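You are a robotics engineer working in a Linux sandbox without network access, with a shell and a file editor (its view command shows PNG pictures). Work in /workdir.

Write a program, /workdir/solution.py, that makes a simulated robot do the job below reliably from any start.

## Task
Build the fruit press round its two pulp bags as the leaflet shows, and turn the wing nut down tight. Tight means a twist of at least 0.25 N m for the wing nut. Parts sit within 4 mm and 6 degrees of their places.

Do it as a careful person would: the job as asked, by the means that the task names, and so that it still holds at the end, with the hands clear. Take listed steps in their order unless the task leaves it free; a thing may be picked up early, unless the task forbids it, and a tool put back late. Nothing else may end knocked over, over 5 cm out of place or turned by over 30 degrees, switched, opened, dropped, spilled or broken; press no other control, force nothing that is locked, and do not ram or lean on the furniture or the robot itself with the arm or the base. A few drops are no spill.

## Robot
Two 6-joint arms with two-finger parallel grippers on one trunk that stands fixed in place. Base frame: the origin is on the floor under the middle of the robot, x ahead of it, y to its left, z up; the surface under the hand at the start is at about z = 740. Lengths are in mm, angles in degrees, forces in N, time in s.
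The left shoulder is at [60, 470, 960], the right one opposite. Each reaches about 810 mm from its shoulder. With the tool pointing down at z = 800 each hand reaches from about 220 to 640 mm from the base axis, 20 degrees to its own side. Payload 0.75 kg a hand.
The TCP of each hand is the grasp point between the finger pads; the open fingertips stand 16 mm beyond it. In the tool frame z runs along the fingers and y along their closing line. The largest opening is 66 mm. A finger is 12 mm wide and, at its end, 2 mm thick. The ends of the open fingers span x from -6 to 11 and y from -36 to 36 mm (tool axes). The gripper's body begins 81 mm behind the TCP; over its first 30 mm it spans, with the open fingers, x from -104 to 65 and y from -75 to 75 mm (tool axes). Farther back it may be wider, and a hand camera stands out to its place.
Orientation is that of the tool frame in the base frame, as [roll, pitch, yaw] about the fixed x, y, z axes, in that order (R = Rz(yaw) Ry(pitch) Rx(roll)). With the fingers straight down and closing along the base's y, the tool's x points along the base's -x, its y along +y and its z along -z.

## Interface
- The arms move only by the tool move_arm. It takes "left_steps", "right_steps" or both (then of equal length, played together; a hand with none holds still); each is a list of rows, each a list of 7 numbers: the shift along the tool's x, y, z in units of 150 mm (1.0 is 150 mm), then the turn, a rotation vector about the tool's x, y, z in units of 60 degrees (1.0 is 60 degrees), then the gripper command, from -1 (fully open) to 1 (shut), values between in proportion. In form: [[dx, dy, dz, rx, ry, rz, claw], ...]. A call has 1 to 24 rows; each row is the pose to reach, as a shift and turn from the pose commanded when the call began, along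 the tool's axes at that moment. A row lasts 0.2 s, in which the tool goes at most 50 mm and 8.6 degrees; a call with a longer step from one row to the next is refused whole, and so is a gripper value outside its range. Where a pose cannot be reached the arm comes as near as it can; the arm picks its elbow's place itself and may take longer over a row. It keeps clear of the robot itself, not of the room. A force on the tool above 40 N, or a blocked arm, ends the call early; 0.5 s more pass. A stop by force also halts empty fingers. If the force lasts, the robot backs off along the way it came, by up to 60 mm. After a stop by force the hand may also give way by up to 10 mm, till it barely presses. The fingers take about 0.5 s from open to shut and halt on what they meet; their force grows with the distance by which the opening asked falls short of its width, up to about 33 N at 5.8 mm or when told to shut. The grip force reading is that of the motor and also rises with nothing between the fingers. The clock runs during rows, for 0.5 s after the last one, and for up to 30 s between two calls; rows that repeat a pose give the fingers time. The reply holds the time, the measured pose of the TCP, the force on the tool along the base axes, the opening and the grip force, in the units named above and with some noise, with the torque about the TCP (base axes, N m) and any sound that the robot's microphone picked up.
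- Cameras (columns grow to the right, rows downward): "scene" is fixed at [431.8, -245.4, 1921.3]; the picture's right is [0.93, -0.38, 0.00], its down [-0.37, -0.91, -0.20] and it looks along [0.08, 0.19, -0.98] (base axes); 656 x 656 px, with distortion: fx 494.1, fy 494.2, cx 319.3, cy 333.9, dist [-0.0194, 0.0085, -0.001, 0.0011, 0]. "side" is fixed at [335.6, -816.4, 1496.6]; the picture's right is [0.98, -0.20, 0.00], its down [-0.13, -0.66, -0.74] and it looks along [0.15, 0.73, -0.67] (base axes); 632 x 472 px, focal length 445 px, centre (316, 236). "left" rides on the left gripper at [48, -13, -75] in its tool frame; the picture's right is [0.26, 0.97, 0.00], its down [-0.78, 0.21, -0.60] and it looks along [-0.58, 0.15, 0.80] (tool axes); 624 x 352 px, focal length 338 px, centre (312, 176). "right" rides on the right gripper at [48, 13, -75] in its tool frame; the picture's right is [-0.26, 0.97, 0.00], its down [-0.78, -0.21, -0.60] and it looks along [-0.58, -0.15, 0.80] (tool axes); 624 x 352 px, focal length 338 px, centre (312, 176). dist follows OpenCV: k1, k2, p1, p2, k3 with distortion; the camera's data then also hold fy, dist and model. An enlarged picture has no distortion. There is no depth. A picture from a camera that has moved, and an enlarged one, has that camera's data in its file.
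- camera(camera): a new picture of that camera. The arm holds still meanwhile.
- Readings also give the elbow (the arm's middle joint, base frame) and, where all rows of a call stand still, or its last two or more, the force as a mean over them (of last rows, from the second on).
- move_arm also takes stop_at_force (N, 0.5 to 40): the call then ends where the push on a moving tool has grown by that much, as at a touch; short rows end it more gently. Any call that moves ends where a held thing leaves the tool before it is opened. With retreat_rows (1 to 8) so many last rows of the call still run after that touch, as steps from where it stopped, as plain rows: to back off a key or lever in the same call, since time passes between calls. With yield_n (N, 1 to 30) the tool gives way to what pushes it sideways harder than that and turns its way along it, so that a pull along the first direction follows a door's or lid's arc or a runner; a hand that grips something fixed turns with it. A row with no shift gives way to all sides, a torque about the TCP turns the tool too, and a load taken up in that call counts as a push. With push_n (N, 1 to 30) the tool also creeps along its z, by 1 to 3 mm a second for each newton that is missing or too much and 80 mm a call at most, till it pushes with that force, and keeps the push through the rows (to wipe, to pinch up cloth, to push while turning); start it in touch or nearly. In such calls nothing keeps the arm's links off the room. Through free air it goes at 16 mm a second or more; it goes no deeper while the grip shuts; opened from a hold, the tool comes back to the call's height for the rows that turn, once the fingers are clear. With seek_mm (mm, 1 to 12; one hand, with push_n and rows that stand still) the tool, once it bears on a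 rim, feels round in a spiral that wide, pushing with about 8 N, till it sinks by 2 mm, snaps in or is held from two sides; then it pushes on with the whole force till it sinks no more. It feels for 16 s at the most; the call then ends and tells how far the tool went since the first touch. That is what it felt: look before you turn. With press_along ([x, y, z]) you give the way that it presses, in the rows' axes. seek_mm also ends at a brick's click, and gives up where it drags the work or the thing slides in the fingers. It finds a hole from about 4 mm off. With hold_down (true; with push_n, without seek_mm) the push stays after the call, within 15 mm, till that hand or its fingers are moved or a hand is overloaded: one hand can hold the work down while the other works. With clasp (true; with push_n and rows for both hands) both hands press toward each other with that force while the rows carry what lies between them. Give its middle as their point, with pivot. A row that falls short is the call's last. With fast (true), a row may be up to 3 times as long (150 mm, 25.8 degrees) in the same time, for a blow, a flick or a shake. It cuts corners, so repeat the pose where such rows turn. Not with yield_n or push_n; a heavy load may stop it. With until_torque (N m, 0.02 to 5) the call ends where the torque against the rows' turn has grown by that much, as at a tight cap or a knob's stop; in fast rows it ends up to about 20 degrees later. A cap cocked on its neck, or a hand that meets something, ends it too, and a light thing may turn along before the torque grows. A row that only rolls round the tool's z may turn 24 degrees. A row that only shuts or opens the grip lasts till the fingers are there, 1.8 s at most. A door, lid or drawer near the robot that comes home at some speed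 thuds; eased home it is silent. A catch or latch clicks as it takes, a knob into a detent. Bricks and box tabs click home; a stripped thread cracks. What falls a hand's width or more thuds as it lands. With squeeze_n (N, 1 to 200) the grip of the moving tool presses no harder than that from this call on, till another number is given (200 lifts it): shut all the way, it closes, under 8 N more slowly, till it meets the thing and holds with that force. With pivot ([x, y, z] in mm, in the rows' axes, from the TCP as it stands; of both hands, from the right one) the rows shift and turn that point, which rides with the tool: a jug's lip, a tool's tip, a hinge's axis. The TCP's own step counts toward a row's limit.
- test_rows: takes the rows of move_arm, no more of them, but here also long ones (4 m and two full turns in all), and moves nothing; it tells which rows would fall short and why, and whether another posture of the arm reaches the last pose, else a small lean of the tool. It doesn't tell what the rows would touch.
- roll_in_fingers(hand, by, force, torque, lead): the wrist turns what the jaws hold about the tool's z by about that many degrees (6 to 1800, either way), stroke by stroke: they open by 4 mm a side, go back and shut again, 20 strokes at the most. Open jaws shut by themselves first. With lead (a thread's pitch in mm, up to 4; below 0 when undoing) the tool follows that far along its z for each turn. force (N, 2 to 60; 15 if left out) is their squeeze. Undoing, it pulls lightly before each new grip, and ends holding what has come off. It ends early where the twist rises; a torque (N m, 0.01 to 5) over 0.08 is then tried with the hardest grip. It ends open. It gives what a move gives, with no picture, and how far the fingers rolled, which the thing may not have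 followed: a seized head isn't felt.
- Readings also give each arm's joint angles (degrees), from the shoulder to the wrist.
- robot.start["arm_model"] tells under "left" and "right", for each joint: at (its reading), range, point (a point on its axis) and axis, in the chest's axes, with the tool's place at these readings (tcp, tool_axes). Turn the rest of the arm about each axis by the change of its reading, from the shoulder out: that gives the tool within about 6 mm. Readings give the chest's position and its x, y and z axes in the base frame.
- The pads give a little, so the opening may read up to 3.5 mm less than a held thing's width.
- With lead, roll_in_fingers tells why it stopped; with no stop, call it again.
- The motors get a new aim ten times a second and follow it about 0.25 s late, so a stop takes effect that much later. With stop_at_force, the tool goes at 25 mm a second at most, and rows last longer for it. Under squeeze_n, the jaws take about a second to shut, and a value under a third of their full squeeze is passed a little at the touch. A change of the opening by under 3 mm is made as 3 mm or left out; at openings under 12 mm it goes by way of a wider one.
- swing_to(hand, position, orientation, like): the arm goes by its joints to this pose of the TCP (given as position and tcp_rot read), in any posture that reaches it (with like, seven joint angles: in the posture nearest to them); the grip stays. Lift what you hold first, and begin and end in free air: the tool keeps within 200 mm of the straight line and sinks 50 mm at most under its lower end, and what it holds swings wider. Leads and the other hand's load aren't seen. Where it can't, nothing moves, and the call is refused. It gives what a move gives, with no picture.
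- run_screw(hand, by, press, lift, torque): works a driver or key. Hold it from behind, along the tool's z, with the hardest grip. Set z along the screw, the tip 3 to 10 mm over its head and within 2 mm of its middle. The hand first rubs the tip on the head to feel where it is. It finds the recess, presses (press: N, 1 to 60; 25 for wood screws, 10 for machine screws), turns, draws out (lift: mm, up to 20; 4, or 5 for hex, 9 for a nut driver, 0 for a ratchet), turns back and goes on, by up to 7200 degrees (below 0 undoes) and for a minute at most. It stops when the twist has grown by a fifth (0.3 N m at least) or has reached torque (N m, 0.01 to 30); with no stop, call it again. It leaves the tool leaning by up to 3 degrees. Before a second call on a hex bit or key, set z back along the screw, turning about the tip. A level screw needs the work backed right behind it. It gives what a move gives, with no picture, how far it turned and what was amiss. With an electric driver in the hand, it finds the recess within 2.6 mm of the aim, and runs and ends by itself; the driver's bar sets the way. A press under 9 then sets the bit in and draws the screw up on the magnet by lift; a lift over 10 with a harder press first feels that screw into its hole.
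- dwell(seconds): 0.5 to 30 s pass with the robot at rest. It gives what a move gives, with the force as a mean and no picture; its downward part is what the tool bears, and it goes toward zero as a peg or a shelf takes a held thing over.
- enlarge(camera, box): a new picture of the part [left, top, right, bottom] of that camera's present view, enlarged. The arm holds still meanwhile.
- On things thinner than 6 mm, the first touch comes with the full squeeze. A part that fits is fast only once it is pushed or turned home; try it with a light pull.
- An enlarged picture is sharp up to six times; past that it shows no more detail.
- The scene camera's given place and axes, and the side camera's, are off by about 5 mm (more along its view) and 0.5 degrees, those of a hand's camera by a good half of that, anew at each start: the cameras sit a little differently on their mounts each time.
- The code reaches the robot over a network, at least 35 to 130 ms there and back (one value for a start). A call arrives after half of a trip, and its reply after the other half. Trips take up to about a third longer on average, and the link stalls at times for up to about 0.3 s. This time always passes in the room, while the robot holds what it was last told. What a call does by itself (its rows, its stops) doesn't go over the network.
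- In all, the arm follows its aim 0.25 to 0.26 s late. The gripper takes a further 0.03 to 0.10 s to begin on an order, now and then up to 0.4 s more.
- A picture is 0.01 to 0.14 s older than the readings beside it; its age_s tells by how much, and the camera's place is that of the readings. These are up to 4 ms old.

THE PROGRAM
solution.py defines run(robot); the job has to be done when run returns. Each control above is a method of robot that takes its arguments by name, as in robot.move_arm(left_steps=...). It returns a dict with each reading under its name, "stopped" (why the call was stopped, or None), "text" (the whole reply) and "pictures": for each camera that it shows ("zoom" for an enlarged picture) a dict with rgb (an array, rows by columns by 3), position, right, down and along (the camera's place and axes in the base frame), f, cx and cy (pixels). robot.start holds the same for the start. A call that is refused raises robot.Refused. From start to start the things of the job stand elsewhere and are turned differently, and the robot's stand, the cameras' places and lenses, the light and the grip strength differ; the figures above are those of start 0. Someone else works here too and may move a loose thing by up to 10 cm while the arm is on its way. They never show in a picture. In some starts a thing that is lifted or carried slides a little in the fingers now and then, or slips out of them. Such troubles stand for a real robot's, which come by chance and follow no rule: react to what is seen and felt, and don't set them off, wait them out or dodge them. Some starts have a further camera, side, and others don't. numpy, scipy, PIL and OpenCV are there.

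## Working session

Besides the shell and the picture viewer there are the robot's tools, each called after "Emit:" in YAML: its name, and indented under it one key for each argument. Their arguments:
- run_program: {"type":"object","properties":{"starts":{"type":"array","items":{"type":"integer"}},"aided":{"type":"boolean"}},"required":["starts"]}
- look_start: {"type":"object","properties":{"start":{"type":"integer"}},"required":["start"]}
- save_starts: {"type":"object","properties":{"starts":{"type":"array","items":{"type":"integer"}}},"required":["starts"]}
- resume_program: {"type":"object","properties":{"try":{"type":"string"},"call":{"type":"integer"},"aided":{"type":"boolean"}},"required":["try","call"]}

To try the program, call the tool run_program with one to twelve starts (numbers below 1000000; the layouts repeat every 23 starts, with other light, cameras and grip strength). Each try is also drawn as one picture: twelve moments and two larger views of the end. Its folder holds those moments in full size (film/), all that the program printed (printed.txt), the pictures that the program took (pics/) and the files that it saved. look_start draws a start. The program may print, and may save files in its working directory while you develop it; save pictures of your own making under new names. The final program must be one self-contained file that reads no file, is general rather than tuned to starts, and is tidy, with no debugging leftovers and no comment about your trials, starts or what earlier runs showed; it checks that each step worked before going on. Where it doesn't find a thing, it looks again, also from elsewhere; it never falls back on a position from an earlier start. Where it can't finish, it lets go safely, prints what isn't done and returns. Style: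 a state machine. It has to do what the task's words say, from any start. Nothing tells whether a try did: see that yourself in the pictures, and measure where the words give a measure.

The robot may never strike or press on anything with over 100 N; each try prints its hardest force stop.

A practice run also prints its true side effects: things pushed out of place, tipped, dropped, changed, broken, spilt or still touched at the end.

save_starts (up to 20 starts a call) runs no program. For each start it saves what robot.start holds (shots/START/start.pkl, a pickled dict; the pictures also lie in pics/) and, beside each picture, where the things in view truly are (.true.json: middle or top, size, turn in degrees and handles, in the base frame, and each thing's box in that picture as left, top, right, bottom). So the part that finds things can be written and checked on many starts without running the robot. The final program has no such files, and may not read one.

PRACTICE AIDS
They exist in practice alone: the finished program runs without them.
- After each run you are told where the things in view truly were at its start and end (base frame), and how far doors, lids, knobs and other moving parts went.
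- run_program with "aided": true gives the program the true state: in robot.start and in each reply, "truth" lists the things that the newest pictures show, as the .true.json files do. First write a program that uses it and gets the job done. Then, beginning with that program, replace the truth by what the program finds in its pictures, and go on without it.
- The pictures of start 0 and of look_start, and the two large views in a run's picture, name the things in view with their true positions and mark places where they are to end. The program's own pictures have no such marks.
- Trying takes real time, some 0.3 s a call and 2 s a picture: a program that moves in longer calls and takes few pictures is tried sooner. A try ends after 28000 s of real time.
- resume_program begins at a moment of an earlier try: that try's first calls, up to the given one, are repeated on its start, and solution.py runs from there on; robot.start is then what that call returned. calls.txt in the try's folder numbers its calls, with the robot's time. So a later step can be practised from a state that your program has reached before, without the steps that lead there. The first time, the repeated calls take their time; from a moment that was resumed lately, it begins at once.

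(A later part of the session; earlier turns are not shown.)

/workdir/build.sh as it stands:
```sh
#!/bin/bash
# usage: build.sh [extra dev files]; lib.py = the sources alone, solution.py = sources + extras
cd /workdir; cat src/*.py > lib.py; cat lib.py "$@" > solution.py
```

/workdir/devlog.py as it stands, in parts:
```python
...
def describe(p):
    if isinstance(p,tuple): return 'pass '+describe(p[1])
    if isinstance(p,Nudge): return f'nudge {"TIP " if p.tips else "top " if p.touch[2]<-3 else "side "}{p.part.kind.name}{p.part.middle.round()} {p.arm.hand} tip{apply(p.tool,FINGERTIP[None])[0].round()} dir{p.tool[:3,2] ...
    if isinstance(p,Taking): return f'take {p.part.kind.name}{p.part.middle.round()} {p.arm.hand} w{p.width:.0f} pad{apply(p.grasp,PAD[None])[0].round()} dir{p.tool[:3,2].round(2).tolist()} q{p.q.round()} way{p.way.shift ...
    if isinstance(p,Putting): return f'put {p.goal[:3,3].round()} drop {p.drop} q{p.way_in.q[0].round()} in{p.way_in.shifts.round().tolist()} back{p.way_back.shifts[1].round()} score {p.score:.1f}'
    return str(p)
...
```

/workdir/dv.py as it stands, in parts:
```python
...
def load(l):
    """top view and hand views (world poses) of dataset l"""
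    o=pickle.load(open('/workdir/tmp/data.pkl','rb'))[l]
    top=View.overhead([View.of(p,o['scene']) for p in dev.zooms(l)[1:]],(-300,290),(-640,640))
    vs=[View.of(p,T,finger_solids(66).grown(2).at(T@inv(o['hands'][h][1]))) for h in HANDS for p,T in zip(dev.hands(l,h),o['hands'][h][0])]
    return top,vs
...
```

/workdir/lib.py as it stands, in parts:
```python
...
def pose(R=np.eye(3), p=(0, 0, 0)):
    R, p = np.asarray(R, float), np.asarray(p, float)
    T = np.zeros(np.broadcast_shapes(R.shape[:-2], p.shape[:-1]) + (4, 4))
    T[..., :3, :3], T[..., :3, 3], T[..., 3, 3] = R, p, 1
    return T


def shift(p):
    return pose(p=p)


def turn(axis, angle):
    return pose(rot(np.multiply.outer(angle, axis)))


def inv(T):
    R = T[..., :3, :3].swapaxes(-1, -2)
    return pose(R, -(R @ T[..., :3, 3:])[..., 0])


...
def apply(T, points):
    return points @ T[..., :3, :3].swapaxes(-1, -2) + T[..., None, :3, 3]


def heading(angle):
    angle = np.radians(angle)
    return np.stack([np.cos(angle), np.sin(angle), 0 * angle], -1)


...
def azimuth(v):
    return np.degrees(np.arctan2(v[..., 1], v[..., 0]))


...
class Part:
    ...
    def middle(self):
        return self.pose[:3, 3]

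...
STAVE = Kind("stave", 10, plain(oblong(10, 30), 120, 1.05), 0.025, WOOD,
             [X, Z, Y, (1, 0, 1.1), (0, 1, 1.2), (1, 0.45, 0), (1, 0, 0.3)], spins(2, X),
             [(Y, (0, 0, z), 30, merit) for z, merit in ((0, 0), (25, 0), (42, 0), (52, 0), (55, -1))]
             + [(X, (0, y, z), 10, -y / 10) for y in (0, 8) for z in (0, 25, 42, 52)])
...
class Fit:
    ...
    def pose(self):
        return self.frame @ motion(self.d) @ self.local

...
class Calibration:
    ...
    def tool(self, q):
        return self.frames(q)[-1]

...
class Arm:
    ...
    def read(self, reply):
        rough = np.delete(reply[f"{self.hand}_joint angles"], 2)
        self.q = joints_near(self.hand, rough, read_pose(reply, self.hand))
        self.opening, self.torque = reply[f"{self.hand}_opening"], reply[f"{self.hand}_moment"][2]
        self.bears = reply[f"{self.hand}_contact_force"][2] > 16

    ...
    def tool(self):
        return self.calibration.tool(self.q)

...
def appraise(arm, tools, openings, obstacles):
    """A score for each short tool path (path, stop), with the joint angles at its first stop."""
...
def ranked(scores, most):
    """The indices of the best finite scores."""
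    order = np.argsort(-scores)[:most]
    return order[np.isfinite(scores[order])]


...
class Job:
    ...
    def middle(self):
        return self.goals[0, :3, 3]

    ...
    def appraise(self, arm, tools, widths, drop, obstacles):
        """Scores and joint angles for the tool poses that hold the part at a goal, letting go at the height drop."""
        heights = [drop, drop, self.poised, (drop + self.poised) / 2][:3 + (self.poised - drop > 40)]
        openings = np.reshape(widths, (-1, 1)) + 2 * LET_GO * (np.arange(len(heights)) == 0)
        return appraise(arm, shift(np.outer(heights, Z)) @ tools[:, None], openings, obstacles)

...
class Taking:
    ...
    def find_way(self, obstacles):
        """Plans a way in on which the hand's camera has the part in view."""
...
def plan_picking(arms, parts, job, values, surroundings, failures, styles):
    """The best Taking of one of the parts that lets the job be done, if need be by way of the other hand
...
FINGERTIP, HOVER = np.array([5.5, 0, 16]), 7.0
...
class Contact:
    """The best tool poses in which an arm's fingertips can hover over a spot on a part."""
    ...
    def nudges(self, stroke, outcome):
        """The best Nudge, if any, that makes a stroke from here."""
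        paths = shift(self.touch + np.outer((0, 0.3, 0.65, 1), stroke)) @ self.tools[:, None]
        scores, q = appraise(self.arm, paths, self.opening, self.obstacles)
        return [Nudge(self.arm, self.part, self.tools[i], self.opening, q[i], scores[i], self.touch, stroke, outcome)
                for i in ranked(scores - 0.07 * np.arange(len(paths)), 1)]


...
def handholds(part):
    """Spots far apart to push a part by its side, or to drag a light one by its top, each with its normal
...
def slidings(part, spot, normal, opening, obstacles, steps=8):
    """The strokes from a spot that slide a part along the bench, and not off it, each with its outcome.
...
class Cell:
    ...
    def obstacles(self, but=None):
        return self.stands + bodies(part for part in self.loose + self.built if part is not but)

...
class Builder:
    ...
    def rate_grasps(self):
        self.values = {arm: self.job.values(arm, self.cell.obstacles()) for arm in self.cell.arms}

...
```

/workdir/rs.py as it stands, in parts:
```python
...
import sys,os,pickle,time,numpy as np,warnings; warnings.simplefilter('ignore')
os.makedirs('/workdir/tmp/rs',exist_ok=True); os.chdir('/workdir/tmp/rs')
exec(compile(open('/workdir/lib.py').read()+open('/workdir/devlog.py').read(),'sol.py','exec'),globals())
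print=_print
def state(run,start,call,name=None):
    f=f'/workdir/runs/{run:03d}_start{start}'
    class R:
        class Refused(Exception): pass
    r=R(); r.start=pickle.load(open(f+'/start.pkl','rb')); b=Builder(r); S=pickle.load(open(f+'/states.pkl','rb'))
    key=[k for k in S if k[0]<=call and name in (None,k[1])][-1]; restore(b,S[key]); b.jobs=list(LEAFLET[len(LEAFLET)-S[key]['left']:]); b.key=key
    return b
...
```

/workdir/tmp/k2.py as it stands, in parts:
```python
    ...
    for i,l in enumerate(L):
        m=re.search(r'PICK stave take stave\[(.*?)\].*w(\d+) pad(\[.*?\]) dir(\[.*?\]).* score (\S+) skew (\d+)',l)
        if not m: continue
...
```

```bash
cd /workdir && ./build.sh && cat > tmp/w1.py <<'E'
import sys; sys.path.insert(0,'/workdir')
exec(open('/workdir/rs.py').read())
def look(b,parts,styles):
    c=b.cell
    for st in styles:
        t=time.process_time()
        tk=plan_picking(c.arms,parts,b.job,b.values,c.obstacles,[],[st])
        if tk: print('  ',st,describe(tk).replace('take stave',''),'tilt %.2f'%tk.tool[2,1],'open',tk.opening)
for run,start,call,sel in ((30,277,525,0),(30,277,525,1),(30,277,569,1),(30,277,727,1),(30,293,680,0),(30,293,1477,0),(30,277,727,0)):
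    b=state(run,start,call,'NUDGE'); b.rate_grasps()
    parts=[p for p in b.cell.loose if p.kind is STAVE]; p=parts[sel]
    print(start,call,p.middle,'axis',p.pose[:3,2].round(2).tolist(),'thick',p.pose[:3,0].round(2).tolist())
    look(b,[p],[(y,l,3) for y in (-50,-39,-26,0,26,39,50) for l in (-12,0,12)])
E
timeout 550 python tmp/w1.py 2>&1 | sed -E 's/\[ +/[/g; s/ +/ /g; s/\. / /g; s/\.\]/]/g; s/, /,/g'
```

```text
277 525 [109.1 144.2 757.3] axis [-0.34,-0.94,0.0] thick [-0.02,0.01,1.0]
277 525 [111.4 296.5 757.2] axis [-0.05,-1.0,0.0] thick [-0.01,0.0,1.0]
 (-50,0,3) [111 296 757] left w30 pad[3 0 -54] dir[0.4,0.29,-0.87] q[16 59 55 -32 50 73] way[-28 -21 61] then right score -2.3 skew 50 tilt -0.01 open 61.0
 (39,-12,3) [111 296 757] left w30 pad[2 0 -44] dir[0.22,-0.48,-0.85] q[1 64 45 32 60 -61] way[0 0 70] then None score -1.6 skew 41 tilt -0.13 open 56.40220576310317
 (39,0,3) [111 296 757] left w30 pad[3 -0 -1] dir[0.21,-0.27,-0.94] q[9 64 41 14 60 -47] way[0 0 70] then None score 1.1 skew 39 tilt 0.01 open 55.5
 (50,0,3) [111 296 757] left w30 pad[3 -0 41] dir[0.37,-0.34,-0.87] q[13 57 58 21 40 -41] way[-26 23 61] then right score -0.9 skew 50 tilt 0.01 open 61.0
277 569 [123.5 339.5 753.3] axis [0.0,-1.0,-0.03] thick [0.6,-0.02,0.8]
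277 727 [128.3 141.3 752.5] axis [-0.02,-1.0,0.03] thick [0.42,0.02,0.91]
293 680 [121.1 226.2 754.1] axis [-0.0,-1.0,-0.0] thick [0.7,-0.0,0.72]
293 1477 [133.2 238.7 745.5] axis [0.03,-1.0,0.0] thick [-0.05,-0.0,1.0]
277 727 [204.8 304.6 745.4] axis [0.12,-0.99,-0.0] thick [-0.03,-0.01,1.0]
```

```bash
cd /workdir && grep -n "lean" src/25_parts.py | head -5; cat > tmp/w2.py <<'E'
import sys; sys.path.insert(0,'/workdir')
exec(open('/workdir/rs.py').read())
rng=np.random.default_rng(0)
for run,start,call,sel in ((30,277,525,0),(30,277,569,1),(30,277,727,1),(30,293,680,0),(30,293,1477,0),(30,277,727,0)):
    b=state(run,start,call,'NUDGE'); c=b.cell; arm=c.arms[0]
    parts=[p for p in b.cell.loose if p.kind is STAVE]; p=parts[sel]; obs=c.obstacles(p)+p.solids
    print(start,call,p.middle,'axis',p.pose[:3,2].round(2).tolist(),'thick',p.pose[:3,0].round(2).tolist())
    N=150000
    az,pit,roll=rng.uniform(-100,40,N),rng.uniform(30,80,N),rng.uniform(-180,180,N)
    R=turn(Z,az)@turn(Y,90+pit)@turn(Z,roll)
    spot=apply(p.pose,np.c_[rng.uniform(-5,5,N),rng.uniform(-14,14,N),rng.uniform(-57,57,N)])
    T=shift(spot)@R@shift(-np.array([5.5,0,13]))
    L=inv(p.pose)@T; y=L[:,:3,1]; s=apply(L,np.array([[5.5,0,13]]))[:,0]
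    # the closing line through the fingertips must cut two opposite long faces
    def cuts(k,h,o,ho):
        t=(np.array([[-h],[h]])-s[:,k])/y[:,k]; P=s+t[...,None]*y
        return (np.abs(P[...,o]).max(0)<ho)&(np.abs(P[...,2]).max(0)<57),np.abs(t).max(0)
    a,ta=cuts(1,15,0,4); bb,tb=cuts(0,5,1,14)
    for name,ok,t,k in (('wide',a&(ta<28),ta,1),('thin',bb&(tb<12),tb,0)):
        i=np.nonzero(ok)[0]; sk=np.degrees(np.arccos(np.abs(y[i,k]))); op=np.minimum(2*t[i]+12*np.tan(np.radians(sk))+8,66)
        sc,q=appraise(arm,T[i,None],op[:,None],obs)
        print('  ',name,len(i),np.isfinite(sc).sum())
        for j in ranked(sc-0.1*sk,4): print('      sc %.1f skew %.0f open %.0f'%(sc[j],sk[j],op[j]),'at',s[i[j]].round(),'dir',T[i[j],:3,2].round(2).tolist(),'y',T[i[j],:3,1].round(2).tolist(),'x',T[i[j],:3,0].round(2).tolist(),'q',q[j].round())
E
timeout 550 python tmp/w2.py 2>&1 | sed -E 's/\[ +/[/g; s/ +/ /g; s/\. / /g; s/\.\]/]/g; s/, /,/g'
```

```text
11:    may lean about the closing line by any multiple of lean. contrast: how clearly its edges show.
14:    def __init__(self, name, count, shape, weight, tint, rests, twins, pinches, lean=10, contrast=1.0):
16:        self.lean, self.contrast = lean, contrast
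277 525 [109.1 144.2 757.3] axis [-0.34,-0.94,0.0] thick [-0.02,0.01,1.0]
 wide 5559 0
 thin 15791 0
277 569 [123.5 339.5 753.3] axis [0.0,-1.0,-0.03] thick [0.6,-0.02,0.8]
 wide 831 0
 thin 55689 208
 sc 3.7 skew 28 open 33 at [3 10 -55] dir [0.43,-0.06,-0.9] y [-0.89,0.14,-0.43] x [-0.15,-0.99,-0.01] q [3 52 66 2 35 86]
 sc 3.9 skew 35 open 38 at [4 8 -49] dir [0.3,-0.05,-0.95] y [0.95,-0.09,0.31] x [0.1,0.99,-0.02] q [5 58 54 1 51 -88]
 sc 3.2 skew 33 open 31 at [1 9 -53] dir [0.34,0.06,-0.94] y [-0.93,-0.08,-0.35] x [0.1,-1.0,-0.02] q [6 55 59 -8 46 109]
 sc 3.0 skew 32 open 39 at [5 8 -50] dir [0.37,0.07,-0.93] y [-0.93,0.09,-0.36] x [-0.05,-0.99,-0.1] q [7 55 59 -11 44 102]
277 727 [128.3 141.3 752.5] axis [-0.02,-1.0,0.03] thick [0.42,0.02,0.91]
 wide 1189 0
 thin 40829 0
293 680 [121.1 226.2 754.1] axis [-0.0,-1.0,-0.0] thick [0.7,-0.0,0.72]
 wide 593 0
 thin 61656 123
 sc 1.6 skew 45 open 34 at [0 11 -49] dir [0.23,-0.09,-0.97] y [-0.76,0.6,-0.24] x [-0.61,-0.79,-0.07] q [21 56 56 -2 53 74]
 sc 2.5 skew 54 open 47 at [2 7 -18] dir [0.26,-0.29,-0.92] y [0.8,0.6,0.04] x [-0.54,0.75,-0.39] q [21 56 57 12 47 -40]
 sc 0.3 skew 33 open 33 at [2 9 -55] dir [0.23,-0.03,-0.97] y [0.97,-0.12,0.23] x [0.12,0.99,-0.0] q [22 58 53 -6 57 -72]
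 sc 1.0 skew 44 open 34 at [0 11 -48] dir [0.3,-0.02,-0.95] y [-0.77,0.59,-0.25] x [-0.56,-0.81,-0.16] q [23 55 59 -10 50 82]
293 1477 [133.2 238.7 745.5] axis [0.03,-1.0,0.0] thick [-0.05,-0.0,1.0]
 wide 7692 0
 thin 15129 0
277 727 [204.8 304.6 745.4] axis [0.12,-0.99,-0.0] thick [-0.03,-0.01,1.0]
 wide 7447 0
 thin 16080 0
```

```bash
cd /workdir && cat > tmp/w3.py <<'E'
import sys; sys.path.insert(0,'/workdir')
exec(open('/workdir/rs.py').read())
rng=np.random.default_rng(0)
b=state(30,277,525,'NUDGE'); c=b.cell; arm=c.arms[0]; b.rate_grasps()
p=[p for p in b.cell.loose if p.kind is STAVE][0]
print('shoulder',arm.shoulder,[ (q.kind.name,q.middle.round()) for q in c.built])
allb=list(c.built)
for built in (allb,allb[:2]):
  c.built=built; obs=c.obstacles(p)
  for name,spot,n in (('side',apply(p.pose,np.array([[0,15,53.]]))[0],p.pose[:3,1]),('side',apply(p.pose,np.array([[0,-15,53.]]))[0],-p.pose[:3,1]),('end',apply(p.pose,np.array([[0,0,60.]]))[0],p.pose[:3,2])):
    if name=='side' and n[0]>0: continue
    N=6000
    az,pit,roll=rng.uniform(-80,30,N),rng.uniform(30,70,N),rng.uniform(-180,180,N)
    R=turn(Z,az)@turn(Y,90+pit)@turn(Z,roll)
    T=shift(spot+12*n)@R@shift(-FINGERTIP)
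    s0=appraise(arm,T[:,None],0.0,obs+p.solids)[0]; T=T[np.isfinite(s0)]
    print(len(built),name,spot.round(),'hover',len(T))
    if not len(T): continue
    for a in (0,17,33):
      for L in (20,30,40,50,65):
        st=L*heading(azimuth(-n)+a*(1 if name=='side' else 1))
        sc,q=appraise(arm,shift(-12*n+np.outer((0,.5,1),st))@T[:,None],0.0,obs)
        j=sc.argmax()
        if np.isfinite(sc[j]): print('   a',a,'L',L,np.isfinite(sc).sum(),'sc %.1f'%sc[j],'dir',T[j,:3,2].round(2).tolist(),'x',T[j,:3,0].round(2).tolist())
print([ (h[0].round(),h[1].round(1)) for h in handholds(p)])
E
timeout 550 python tmp/w3.py 2>&1 | sed -E 's/\[ +/[/g; s/ +/ /g; s/\. / /g; s/\.\]/]/g; s/, /,/g; s/array//g'
```

```text
shoulder [-508.7 441.2 962.1] [('base',([0.,0.,0])),('sleeve',([0.,-0.,858])),('stave',([56.,17.,853])),('stave',([56.,-19.,853])),('stave',([34.,47.,853])),('stave',([34.,-48.,853])),('stave',([0.,58.,853])),('stave',([-0.,-58.,853])),('stave',([-34.,47.,852])),('stave',([-34.,-47.,853]))]
10 side [77 100 757] hover 394
 a 0 L 20 22 sc 2.1 dir [0.39,-0.47,-0.79] x [-0.47,-0.84,0.27]
 a 0 L 30 2 sc -1.1 dir [0.47,-0.47,-0.75] x [-0.76,0.22,-0.61]
 a 17 L 20 37 sc 3.0 dir [0.42,-0.38,-0.82] x [-0.34,-0.91,0.25]
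 a 17 L 30 8 sc 0.8 dir [0.48,-0.36,-0.8] x [-0.32,-0.92,0.22]
 a 33 L 20 58 sc 2.9 dir [0.42,-0.37,-0.83] x [-0.56,-0.82,0.09]
 a 33 L 30 20 sc 1.0 dir [0.48,-0.36,-0.8] x [-0.32,-0.92,0.22]
 a 33 L 40 2 sc -2.3 dir [0.5,-0.46,-0.73] x [-0.74,0.22,-0.64]
10 end [89 88 758] hover 0
2 side [77 100 757] hover 432
 a 0 L 20 36 sc 3.0 dir [0.42,-0.5,-0.75] x [-0.87,0.01,-0.5]
 a 0 L 30 3 sc -0.7 dir [0.48,-0.42,-0.77] x [-0.49,-0.86,0.15]
 a 17 L 20 43 sc 3.1 dir [0.42,-0.5,-0.75] x [-0.87,0.01,-0.5]
 a 17 L 30 10 sc 1.2 dir [0.46,-0.47,-0.75] x [-0.74,0.27,-0.62]
 a 33 L 20 59 sc 3.0 dir [0.42,-0.5,-0.75] x [-0.87,0.01,-0.5]
 a 33 L 30 23 sc 1.9 dir [0.41,-0.49,-0.77] x [0.52,0.82,-0.24]
 a 33 L 40 3 sc -1.8 dir [0.51,-0.39,-0.77] x [-0.22,-0.92,0.32]
2 end [89 88 758] hover 0
[(([107.,143.,762]),([-0.,0.,1])),(([126.,192.,762]),([-0.,0.,1])),(([92.,95.,763]),([-0.,0.,1])),(([94.,122.,762]),([-0.,0.,1])),(([116.,165.,762]),([-0.,0.,1])),(([102.,168.,757]),([-0.9,0.3,-0 ])),(([96.,85.,758]),([-0.3,-0.9,0 ])),(([141.,188.,758]),([0.9,-0.3,0 ])),(([118.,125.,758]),([0.9,-0.3,0 ])),(([82.,112.,758]),([-0.9,0.3,-0 ])),(([125.,202.,757]),([0.3,0.9,-0 ])),(([106.,93.,758]),([0.9,-0.3,0 ])),(([129.,156.,758]),([0.9,-0.3,0 ])),(([112.,195.,757]),([-0.9,0.3,-0 ])),(([91.,138.,757]),([-0.9,0.3,-0 ])),(([124.,142.,758]),([0.9,-0.3,0 ])),(([134.,169.,758]),([0.9,-0.3,0 ]))]
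```

```bash
cd /workdir && sed -n 1,112p src/40_arm_model.py; python - <<'E'
import pickle
s=pickle.load(open('/workdir/runs/030_start277/start.pkl','rb'))
for j in s['arm_model']['left']['joints'] if 'joints' in s['arm_model']['left'] else s['arm_model']['left']: print(j)
E
```

```text
# ---------------------------------------------------------------- the arms' geometry

HANDS = ("left", "right")
SIDE = {"left": 1, "right": -1}
OTHER = {"left": "right", "right": "left"}
OFFSET, UPPER_ARM, FOREARM, HAND = 59.55, 300.0, 300.0, 199.75
LOWEST = np.array([-175, -103, 21, -177, -103, -177.0])
HIGHEST = np.array([175, 70, 177, 177, 125, 177.0])
PARKED = np.array([0, -45, 117, 0, 105, 0.0])
FULL_OPENING = 66.0
TRUNK = Solids.union([Solids.box((-250, 212), (-620, 620), (700, 866)),
                      *(Solids.prism(circle(100, 8) + (60, y), 830, 1010) for y in (-470, 470))])


def links(hand, q):
    """The frames of the six joints and of the tool, in the robot's base frame."""
    side = SIDE[hand]
    T = shift((60, 470 * side, 960))
    frames = []
    for joint, (step, axis) in enumerate((((0, 0, 0), -side * Z), ((0, 0, 0), Y), ((OFFSET, 0, UPPER_ARM), Y),
                                          ((0, 0, 0), -side * X), ((FOREARM, 0, 0), Y), ((0, 0, 0), -side * X))):
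        T = T @ pose(rot(np.multiply.outer(q[..., joint] - 90 * (joint == 2), axis)), step)
        frames.append(T)
    return frames + [T @ pose(rot(90 * Y), HAND * X)]


def forward(hand, q):
    return links(hand, q)[-1]


def outreach(q):
    """How far the wrist is from the first joint's axis, near which tool poses no longer fix the posture."""
    upper, fore = np.radians(q[..., 1]), np.radians(q[..., 1] + q[..., 2])
    return OFFSET * np.cos(upper) + UPPER_ARM * np.sin(upper) + FOREARM * np.sin(fore)


def axes(hand, frames):
    """The direction and a point of each joint's axis."""
    signs = (-SIDE[hand], 1, 1, -SIDE[hand], 1, -SIDE[hand])
    return (np.stack([s * T[..., :3, c] for T, s, c in zip(frames, signs, (2, 1, 1, 0, 1, 0))], -2),
            np.stack([T[..., :3, 3] for T in frames[:6]], -2))


def jacobian(hand, q):
    """Shift of the TCP and turn of the tool for one degree of each joint, along the base axes."""
    frames = links(hand, q)
    axis, point = axes(hand, frames)
    lever = np.radians(np.cross(axis, frames[-1][..., None, :3, 3] - point))
    return np.concatenate([lever, axis], -1).swapaxes(-1, -2)


def gravity(hand, q, load=0.0):
    """The torque (N m) of the links' weight and of a load (kg) at the TCP about each joint."""
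    frames = links(hand, q)
    axis, point = axes(hand, frames)
    torque = np.zeros(q.shape)
    for joint, mass, place in ((1, 0.79, (21, 0, 226)), (3, 0.73, (187, 0, 0)), (5, 0.96, (103, 0, 18)),
                               (5, load, (HAND, 0, 0))):
        lever = apply(frames[joint], np.array([place], float)) - point
        moment = lever[..., 0] * axis[..., 1] - lever[..., 1] * axis[..., 0]
        torque[..., :joint + 1] += 9.81e-3 * mass * moment[..., :joint + 1]
    return torque


def inverse(hand, T):
    """Both wrist postures (second last axis) for tool poses in the base frame; NaN beyond reach."""
    side = -SIDE[hand]
    wrist = T[..., :3, 3] - HAND * T[..., :3, 2] - (60, -470 * side, 960)
    span, upper = np.linalg.norm(wrist, axis=-1), np.hypot(OFFSET, UPPER_ARM)
    crook = np.arctan2(OFFSET, UPPER_ARM)
    waist = np.arctan2(wrist[..., 1], wrist[..., 0])
    with np.errstate(invalid="ignore"):
        shoulder = (np.arccos(wrist[..., 2] / span) - crook
                    - np.arccos((upper ** 2 + span ** 2 - FOREARM ** 2) / (2 * upper * span)))
        elbow = np.pi + crook - np.arccos((upper ** 2 + FOREARM ** 2 - span ** 2) / (2 * upper * FOREARM))
    forearm = (rot(np.multiply.outer(np.degrees(waist), Z))
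               @ rot(np.multiply.outer(np.degrees(shoulder + elbow) - 90, Y)))
    M = forearm.swapaxes(-1, -2) @ T[..., :3, :3] @ rot(-90 * Y)
    return np.degrees(np.stack([np.stack([
        side * waist, shoulder, elbow, side * np.arctan2(flip * M[..., 1, 0], -flip * M[..., 2, 0]),
        flip * np.arccos(np.clip(M[..., 0, 0], -1, 1)), side * np.arctan2(flip * M[..., 0, 1], flip * M[..., 0, 2]),
    ], -1) for flip in (1, -1)], -2))


def joints_near(hand, q, T):
    """The joint angles close to q that give the tool pose T (base frame)."""
    for _ in range(3):
        now, J = forward(hand, q), jacobian(hand, q)
        error = np.append(T[:3, 3] - now[:3, 3], twist(T @ inv(now))[3:])
        q = q + np.linalg.solve(J.T @ J + 0.002 * np.eye(6), J.T @ error)
    return q


class Calibration:
    """Where an arm truly is for its joint readings, learnt from the poses that its camera finds.

    The unknowns are the pose of the arm's base, an offset of each joint, how far the joints
    bend under weight, and the camera's seat on the hand.
    """
    SIGMAS = np.array([11, 11, 4, 0.5, 0.5, 0.9, 0.6, 0.6, 0.8, 3.5, 2.2, 4.5, 0.02, 0.03, 0.1, 0.1,
                       3, 3, 3, 0.35, 0.35, 0.35])
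    SCATTER = spread([0.35] * 3 + [0.08] * 3)

    def __init__(self, hand, mount, base=np.eye(4)):
        self.hand, self.given_mount, self.base = hand, mount, base
        self.values = np.zeros(len(self.SIGMAS))
        self.covariance = spread(self.SIGMAS)
        self.sightings = []

    def placement(self, values):
at
range
point
axis
slides
tcp
tool_axes
```

```bash
cd /workdir && python - <<'E'
import pickle
s=pickle.load(open('/workdir/runs/030_start277/start.pkl','rb'))
print(s['arm_model']['left']['range'], s['arm_model']['left']['at'])
E
grep -h "out of the\|TEXT" runs/02[3-9]_*/log.txt runs/030*/log.txt | cut -c1-260 | sed -E 's/^[0-9]+s c[0-9]+ u[0-9]+ //' | head -20; sed -n '/^class Arm/,$p' src/45_arm.py
```

```text
[[-175.0, 175.0], [-104.0, 70.0], [0.0, 0.0], [2.0, 178.0], [-175.0, 175.0], [-105.0, 126.0], [-175.0, 175.0]] [53.72, 24.75, 0.0, 65.83, -0.02, 90.36, 53.44]
TROUBLE a pose is out of the right arm's reach
PRINT NUDGE: a pose is out of the right arm's reach
PRINT NUDGE: a pose is out of the right arm's reach
PRINT PUT: a pose is out of the left arm's reach
PRINT NUDGE: a pose is out of the right arm's reach
PRINT NUDGE: a pose is out of the right arm's reach
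TEXT r as the arm can: row 4 (row 4: the arm can't take that pose from this posture; short by 7.0 mm and 3.0 degrees) right joints allow a turn about the tool's z of: [220.0, -360.0] chest position: [0.1, 
PRINT PICK: a pose is out of the left arm's reach
TEXT of reach, approached as far as the arm can: row 1 (row 1: the arm is stretched; short by 0.0 mm and 3.0 degrees) right_position: [554.1, -109.1, 1073.6] right_tcp_rot: [-103.7, -85.2, 19.0] right_cont
PRINT PICK: a pose is out of the right arm's reach
TEXT proached as far as the arm can: row 5 (row 5: the arm would meet the other arm; short by 14.0 mm and 0.0 degrees) right_position: [435.6, -22.4, 933.8] right_tcp_rot: [-178.4, -42.3, -33.5] right_cont
PRINT PICK: a pose is out of the left arm's reach
PRINT PICK: a pose is out of the left arm's reach
PRINT PUT: a pose is out of the right arm's reach
class Arm:
    """One arm with its gripper and camera. What it holds is load, a Part whose pose is in the tool frame."""

    def __init__(self, robot, hand):
        self.robot, self.hand = robot, hand
        self.aim = read_pose(robot.start, hand)
        self.calibration = Calibration(hand, inv(self.aim) @ camera_pose(robot.start["pictures"][hand]))
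        self.slack, self.claw, self.load, self.width, self.push = Slack(hand), -1.0, None, 0.0, 0 * Z
        self.sample = View.of(robot.start["pictures"][hand], np.eye(4))
        self.read(robot.start)

    def read(self, reply):
        rough = np.delete(reply[f"{self.hand}_joint angles"], 2)
        self.q = joints_near(self.hand, rough, read_pose(reply, self.hand))
        self.opening, self.torque = reply[f"{self.hand}_opening"], reply[f"{self.hand}_moment"][2]
        self.bears = reply[f"{self.hand}_contact_force"][2] > 16

    @property
    def tool(self):
        return self.calibration.tool(self.q)

    @property
    def shoulder(self):
        return self.calibration.frames(self.q)[0][:3, 3]

    @property
    def parked(self):
        return np.abs(joints_near(self.hand, self.q, self.aim) - PARKED).max() < 5

    @property
    def held(self):
        """The load where it is in the world."""
        return Part(self.load.kind, self.tool @ self.load.pose)

    def hold(self, load):
        self.load = load
        self.slack.carry(load.kind.weight if load else 0.0)

    def solids(self, q=None, opening=None):
        """The arm's bodies, without its load."""
        frames = self.calibration.frames(self.q if q is None else q)
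        hand = finger_solids(self.opening if opening is None else opening) + HAND_SOLID
        return hand.at(frames[6]) + FOREARM_SOLID.at(frames[2]) + UPPER_ARM_SOLID.at(frames[1])

    def room(self, q, obstacles, most=30.0):
        """How far the hand, its load and the forearm are from the obstacles at the readings q."""
        frames = self.calibration.frames(q)
        points = [hand_points(frames[6], self.opening), apply(frames[2], FOREARM_BALLS[:, :3])]
        radii = [HAND_BALLS[:, 3], FOREARM_BALLS[:, 3]]
        if self.load:
            points.append(apply(frames[6] @ self.load.pose, self.load.kind.dots))
            radii.append(np.zeros(len(self.load.kind.dots)))
        return obstacles.gap(np.concatenate(points, -2), np.concatenate(radii), most).min(-1)

    def joints(self, T, near):
        """The readings for a tool pose, in the wrist posture of the readings near."""
        both = self.calibration.joints(T)
        apart = np.nan_to_num(np.abs(both - near).max(-1), nan=np.inf)
        if apart.min() > 90:
            raise OutOfReach(f"a pose is out of the {self.hand} arm's reach")
        return both[apart.argmin()]

    def follow(self, tools, near):
        """The readings for a row of tool poses, beginning near the readings given."""
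        return list(itertools.accumulate(tools, lambda q, T: self.joints(T, q), initial=near))[1:]

    def swing(self, *stops):
        """Goes through the readings stops by the joints. Tool poses alone would not bend the wrist over to its other side."""
        aims = [joints_near(self.hand, self.q, self.aim)]
        for before, q in zip([self.q, *stops], stops):
            aim, last = q - self.slack.lag(q, q - before), aims[-1]
            if last[4] * aim[4] < 0:
                parts = (last[4] - np.sign(last[4]) * np.array([14, -14])) / (last[4] - aim[4])
                near, far = last + np.outer(parts.clip(0, 1), aim - last)
                self.play(forward(self.hand, np.vstack([aims, self.leg(last, near)])[1:]))
                if not self.aim_joints(far):
                    self.play(forward(self.hand, self.leg(near, far)))
                aims = [far]
            aims += [*self.leg(aims[-1], aim), aim]
        self.play(forward(self.hand, np.array(aims[1:])))
        if (np.abs(self.q - stops[-1]) > [25, 12, 12, 12, 12, 25]).any():
            self.aim_afresh(self.q)
            raise Trouble(f"the {self.hand} arm did not get where it was sent")

    def leg(self, start, end):
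        """Joint angles from start to end, in steps that a row can make; an outstretched arm goes more slowly."""
        q = np.linspace(start, end, 41)
        way = forward(self.hand, q)
        shifts, turns = np.linalg.norm(twist(inv(way[:-1]) @ way[1:]).reshape(-1, 2, 3), axis=2).T
        rows = np.maximum(shifts / np.interp(q[1:, 2], (40, 70), (18, 46)), turns / 8).clip(np.abs(q[1] - q[0]).max() / 12)
        rows = np.append(0, rows.cumsum())
        parts = np.interp(np.linspace(0, rows[-1], int(rows[-1]) + 2)[1:], rows, np.linspace(0, 1, 41))
        return start + np.outer(parts, end - start)

    def aim_joints(self, q):
        """Aims the joints at q outright, whereas rows tell only changes of the tool's pose; False if it is refused."""
        T = forward(self.hand, q)
        try:
            reply = self.robot.swing_to(hand=self.hand, position=T[:3, 3].tolist(), like=np.insert(q, 2, 0).tolist(),
                                        orientation=Rotation.from_matrix(T[:3, :3]).as_euler("xyz", degrees=True).tolist())
        except self.robot.Refused:
            return False
        self.conclude(reply, T)
        return True

    def aim_afresh(self, q):
        """Makes sure that the robot aims where it is thought to, with the arm at the readings q."""
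        self.slack.forget()
        self.aim_joints(q - self.slack.SAG * gravity(self.hand, q))

    def conclude(self, reply, aim):
        """Takes in the reply to a move; after a stop the arm aims at where it is."""
        self.read(reply)
        self.aim = forward(self.hand, self.q) if reply["stopped"] else aim
        if reply["stopped"]:
            raise Stopped(f"the {self.hand} arm stopped: {reply['stopped']}")

    def play(self, aims, **options):
        """Sends the tool through aims (base frame), one for each row."""
        rows = int(max(np.linalg.norm(twist(inv(self.aim) @ aims[0]).reshape(2, 3), axis=1) / [48, 8.3])) + 1
        aims = np.vstack([between(self.aim, aims[0], np.arange(1, rows + 1) / rows), aims[1:]])
        for some in np.split(aims, range(24, len(aims), 24)):
            steps = np.c_[twist(inv(self.aim) @ some) / [150, 150, 150, 60, 60, 60], np.full(len(some), self.claw)]
            self.conclude(self.robot.move_arm(**{f"{self.hand}_steps": steps.tolist()}, **options), some[-1])

    def glide(self, *tools, pace=14.0, spin=4.0, free=True, forces=None, **options):
        """Moves the tool on straight lines through world poses, by up to pace mm and spin degrees a row.
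        Free: it touches nothing. forces: what it is to exert at each of the poses."""
        path, changes, pushes, here = [self.q], [], [self.push], self.tool
        for T, force in zip(tools, np.broadcast_to(0.0 if forces is None else forces, (len(tools), 3))):
            step, first = twist(inv(here) @ T), len(path) - 1
            count = int((np.linalg.norm([step[:3], step[3:], force - pushes[-1]], axis=1) / [pace, spin, 2.5]).max()) + 1
            pushes += list(np.linspace(pushes[-1], force, count + 1)[1:])
            for stop in between(here, T, np.arange(1, count + 1) / count):
                path.append(self.joints(stop, path[-1]))
                changes.append(path[-1] - path[max(first, len(path) - 1 - int(20 / pace + 1))])
            here = T
        q = np.array(path[1:])
        aims = q - self.slack.lag(q, np.array(changes)) + self.slack.strain(q, pushes[1:] @ self.calibration.base[:3, :3])
        self.push = 0 * Z
        self.play(forward(self.hand, np.vstack([aims, aims[-1]])), **options)
        self.push = pushes[-1]
        if free and forces is None:
            if np.linalg.norm(self.miss(here, PAD)) > 20:
                self.play(forward(self.hand, aims[::-1]))
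                raise Trouble(f"the {self.hand} arm has run into something")
            self.slack.learn(aims[-1], self.q, changes[-1], np.abs(path[-1] - path[0]).sum())

    def miss(self, T, point):
        """Where a point (tool frame) is, from where it would be with the tool at T."""
        return (self.tool - T)[:3] @ np.append(point, 1)

    def settle(self, T, point, tolerance, tries=4, height=0.4):
        """Aims at T again until a point (tool frame) is near enough; height tells how much its height counts."""
        for _ in range(tries):
            if np.linalg.norm(self.miss(T, point) * [1, 1, height]) < tolerance or self.bears:
                break
            self.glide(T)

    def lower(self, T, point):
        """Lowers the tool to T, pushing a little where it stays high; tells whether a point (tool frame) got there."""
        push = 0.0
        for _ in range(3):
            self.glide(shift(-push * Z) @ T, pace=7, free=False)
            miss = self.miss(T, point)
            if not 2.5 < miss[2] < 9:
                break
            push += min(miss[2], 5)
        return miss[2] < 3.5 and np.hypot(*miss[:2]) < 7

    def set_jaws(self, opening):
        claw, aims = float(np.clip(1 - 2 * opening / FULL_OPENING, -1, 1)), np.array([self.aim] * 2)
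        if claw != self.claw or abs(opening - self.opening) > 3:
            self.claw = claw
            try:
                self.play(aims, squeeze_n=200)
            except Stopped:
                self.play(aims)

    def sight(self, tool, opening, part, cover):
        """How many stretches of a part's edges the camera would see with the tool at a pose."""
        self.sample.T, self.sample.cover = tool @ self.calibration.mount, finger_solids(opening).grown(2).at(tool)
        return self.sample.shown(part.edges, cover + part.core).sum()

    def picture(self, cover=Solids()):
        """A view from the hand's camera, placed by the calibration."""
        picture = self.robot.camera(camera=self.hand)["pictures"][self.hand]
        self.q = joints_near(self.hand, self.q, camera_pose(picture) @ inv(self.calibration.given_mount))
        view = View.of(picture, np.eye(4))
        view.q, view.opening, view.others = self.q, self.opening, cover
        return self.place(view)

    def place(self, view):
        """Gives one of this arm's views the pose that the calibration expects."""
        view.T, view.doubt = self.calibration.expect(view.q)
        view.cover = finger_solids(view.opening).grown(2).at(self.calibration.tool(view.q)) + view.others
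        return view

    def calibrate(self, view, built, cover=Solids()):
        """Learns from the fixed things in one of this arm's views; tells whether it showed them clearly."""
        fit = locate_camera(self.place(view), built, cover)
        if fit:
            self.calibration.learn(view.q, view.T, fit.information)
            view.cover = finger_solids(view.opening).grown(2).at(view.T @ inv(self.calibration.mount)) + view.others
        return fit is not None
```

```bash
cd /workdir && cat > tmp/w4.py <<'E'
import sys; sys.path.insert(0,'/workdir')
exec(open('/workdir/rs.py').read())
for run,start,call,sel in ((30,277,569,1),(30,277,727,1),(30,293,680,0),(30,277,727,0)):
    b=state(run,start,call,'NUDGE'); c=b.cell; arm=c.arms[0]
    p=[p for p in b.cell.loose if p.kind is STAVE][sel]; obs=c.obstacles(p)
    print(start,call,p.middle)
    for h in handholds(p):
        if h[1][2]>.65: continue
        ct=Contact(arm,p,*h,obs); sl=slidings(p,*h,obs)
        ok=[n for s,o in sl for n in ct.nudges(s,o)] if len(ct.tools) else []
        print('  ',h[0].round(),h[1].round(1),'tools',len(ct.tools),'slid',len(sl),'ok',len(ok),'way',sum(n.find_way(obs) for n in ok[:4]))
E
timeout 550 python tmp/w4.py 2>&1 | sed -E 's/\[ +/[/g; s/ +/ /g; s/\. / /g; s/\.\]/]/g; s/, /,/g; s/array//g'; sed -n 8,45p src/25_parts.py
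```

```text
277 569 [123.5 339.5 753.3]
 [138 372 749] [0.8 0 -0.6] tools 0 slid 0 ok 0 way 0
 [134 288 747] [0.8 0 -0.6] tools 0 slid 0 ok 0 way 0
 [138 331 748] [0.8 0 -0.6] tools 0 slid 0 ok 0 way 0
 [137 392 749] [0.8 0 -0.6] tools 0 slid 0 ok 0 way 0
 [137 353 748] [0.8 0 -0.6] tools 0 slid 0 ok 0 way 0
 [135 302 747] [0.8 0 -0.6] tools 0 slid 0 ok 0 way 0
 [134 318 748] [0.8 0 -0.6] tools 0 slid 0 ok 0 way 0
 [137 342 747] [0.8 0 -0.6] tools 0 slid 0 ok 0 way 0
 [134 380 749] [0.8 0 -0.6] tools 0 slid 0 ok 0 way 0
 [139 293 747] [0.8 0 -0.6] tools 0 slid 0 ok 0 way 0
 [138 324 747] [0.8 0 -0.6] tools 0 slid 0 ok 0 way 0
 [133 337 749] [0.8 0 -0.6] tools 0 slid 0 ok 0 way 0
277 727 [128.3 141.3 752.5]
 [116 161 756] [-0.9 0 0.4] tools 0 slid 18 ok 0 way 0
 [140 89 751] [0.9 -0 -0.4] tools 0 slid 1 ok 0 way 0
 [144 193 747] [0.9 -0 -0.4] tools 0 slid 1 ok 0 way 0
 [113 102 759] [-0.9 0 0.4] tools 3 slid 15 ok 0 way 0
 [143 144 747] [0.9 -0 -0.4] tools 0 slid 0 ok 0 way 0
 [116 190 756] [-0.9 0 0.4] tools 2 slid 15 ok 0 way 0
 [116 130 757] [-0.9 0 0.4] tools 4 slid 17 ok 0 way 0
 [140 119 749] [0.9 -0 -0.4] tools 0 slid 0 ok 0 way 0
 [144 173 747] [0.9 -0 -0.4] tools 0 slid 0 ok 0 way 0
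 [141 158 748] [0.9 -0 -0.4] tools 0 slid 0 ok 0 way 0
 [141 103 749] [0.9 -0 -0.4] tools 0 slid 0 ok 0 way 0
 [113 149 758] [-0.9 0 0.4] tools 0 slid 21 ok 0 way 0
293 680 [121.1 226.2 754.1]
277 727 [204.8 304.6 745.4]
 [187 322 746] [-1 -0.1 -0 ] tools 0 slid 12 ok 0 way 0
 [219 246 746] [0.1 -1 -0 ] tools 0 slid 18 ok 0 way 0
 [214 358 746] [1 0.1 0 ] tools 0 slid 16 ok 0 way 0
 [221 292 746] [1 0.1 0 ] tools 0 slid 14 ok 0 way 0
 [194 264 745] [-1 -0.1 -0 ] tools 0 slid 14 ok 0 way 0
 [193 364 746] [-0.1 1 0 ] tools 1 slid 18 ok 0 way 0
 [225 257 746] [1 0.1 0 ] tools 0 slid 15 ok 0 way 0
 [218 324 746] [1 0.1 0 ] tools 0 slid 14 ok 0 way 0
 [184 351 746] [-1 -0.1 -0 ] tools 4 slid 14 ok 0 way 0
 [191 291 745] [-1 -0.1 -0 ] tools 0 slid 11 ok 0 way 0
 [219 309 746] [1 0.1 0 ] tools 0 slid 15 ok 0 way 0
 [216 338 746] [1 0.1 0 ] tools 0 slid 16 ok 0 way 0
    shape: its convex pieces and its visible edges. weight: in kg. tint: ranges of redness and yellowness
    next to wood. rests: the directions that may point up. twins: the turns that leave it as it is.
    pinches: where the jaws can take it, each as closing line, middle, width and merit; the fingers
    may lean about the closing line by any multiple of lean. contrast: how clearly its edges show.
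    """

    def __init__(self, name, count, shape, weight, tint, rests, twins, pinches, lean=10, contrast=1.0):
        self.name, self.count, self.weight, self.pinches = name, count, weight, pinches
        self.lean, self.contrast = lean, contrast
        self.tint, self.twins = np.array(tint), np.array(twins)
        pieces, self.edges = shape
        self.solids = Solids.union(map(Solids.hull, pieces))
        self.core = self.solids.grown(-0.8 if len(pieces) > 1 else -3.5)
        self.points, self.normals = skin(pieces, 240)
        self.corners = np.unique(np.concatenate(pieces), axis=0)
        self.outline = np.vstack([self.corners, self.edges.points[::max(1, len(self.edges) // 44)]])
        self.dots = np.vstack([self.outline, self.points[::2]])
        self.rests = [self.resting(unit(up)) for up in rests]

    def resting(self, up):
        """The pose in which the part lies on the mat with that side up."""
        R = Rotation.align_vectors([Z], [up])[0].as_matrix()
        return pose(R, (MAT - (self.corners @ up).min()) * Z)

    def matches(self, view, points):
        """Which of the points show this kind's colour in a view."""
        tints = view.colours(points)[:, None, 1:] - view.wood
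        return ((tints > self.tint[:, ::2]) & (tints < self.tint[:, 1::2])).all(2).any(1)


class Part:
    def __init__(self, kind, T, quality=1.0):
        self.kind, self.pose, self.quality = kind, T, quality

    @property
    def solids(self):
        return self.kind.solids.at(self.pose)
```

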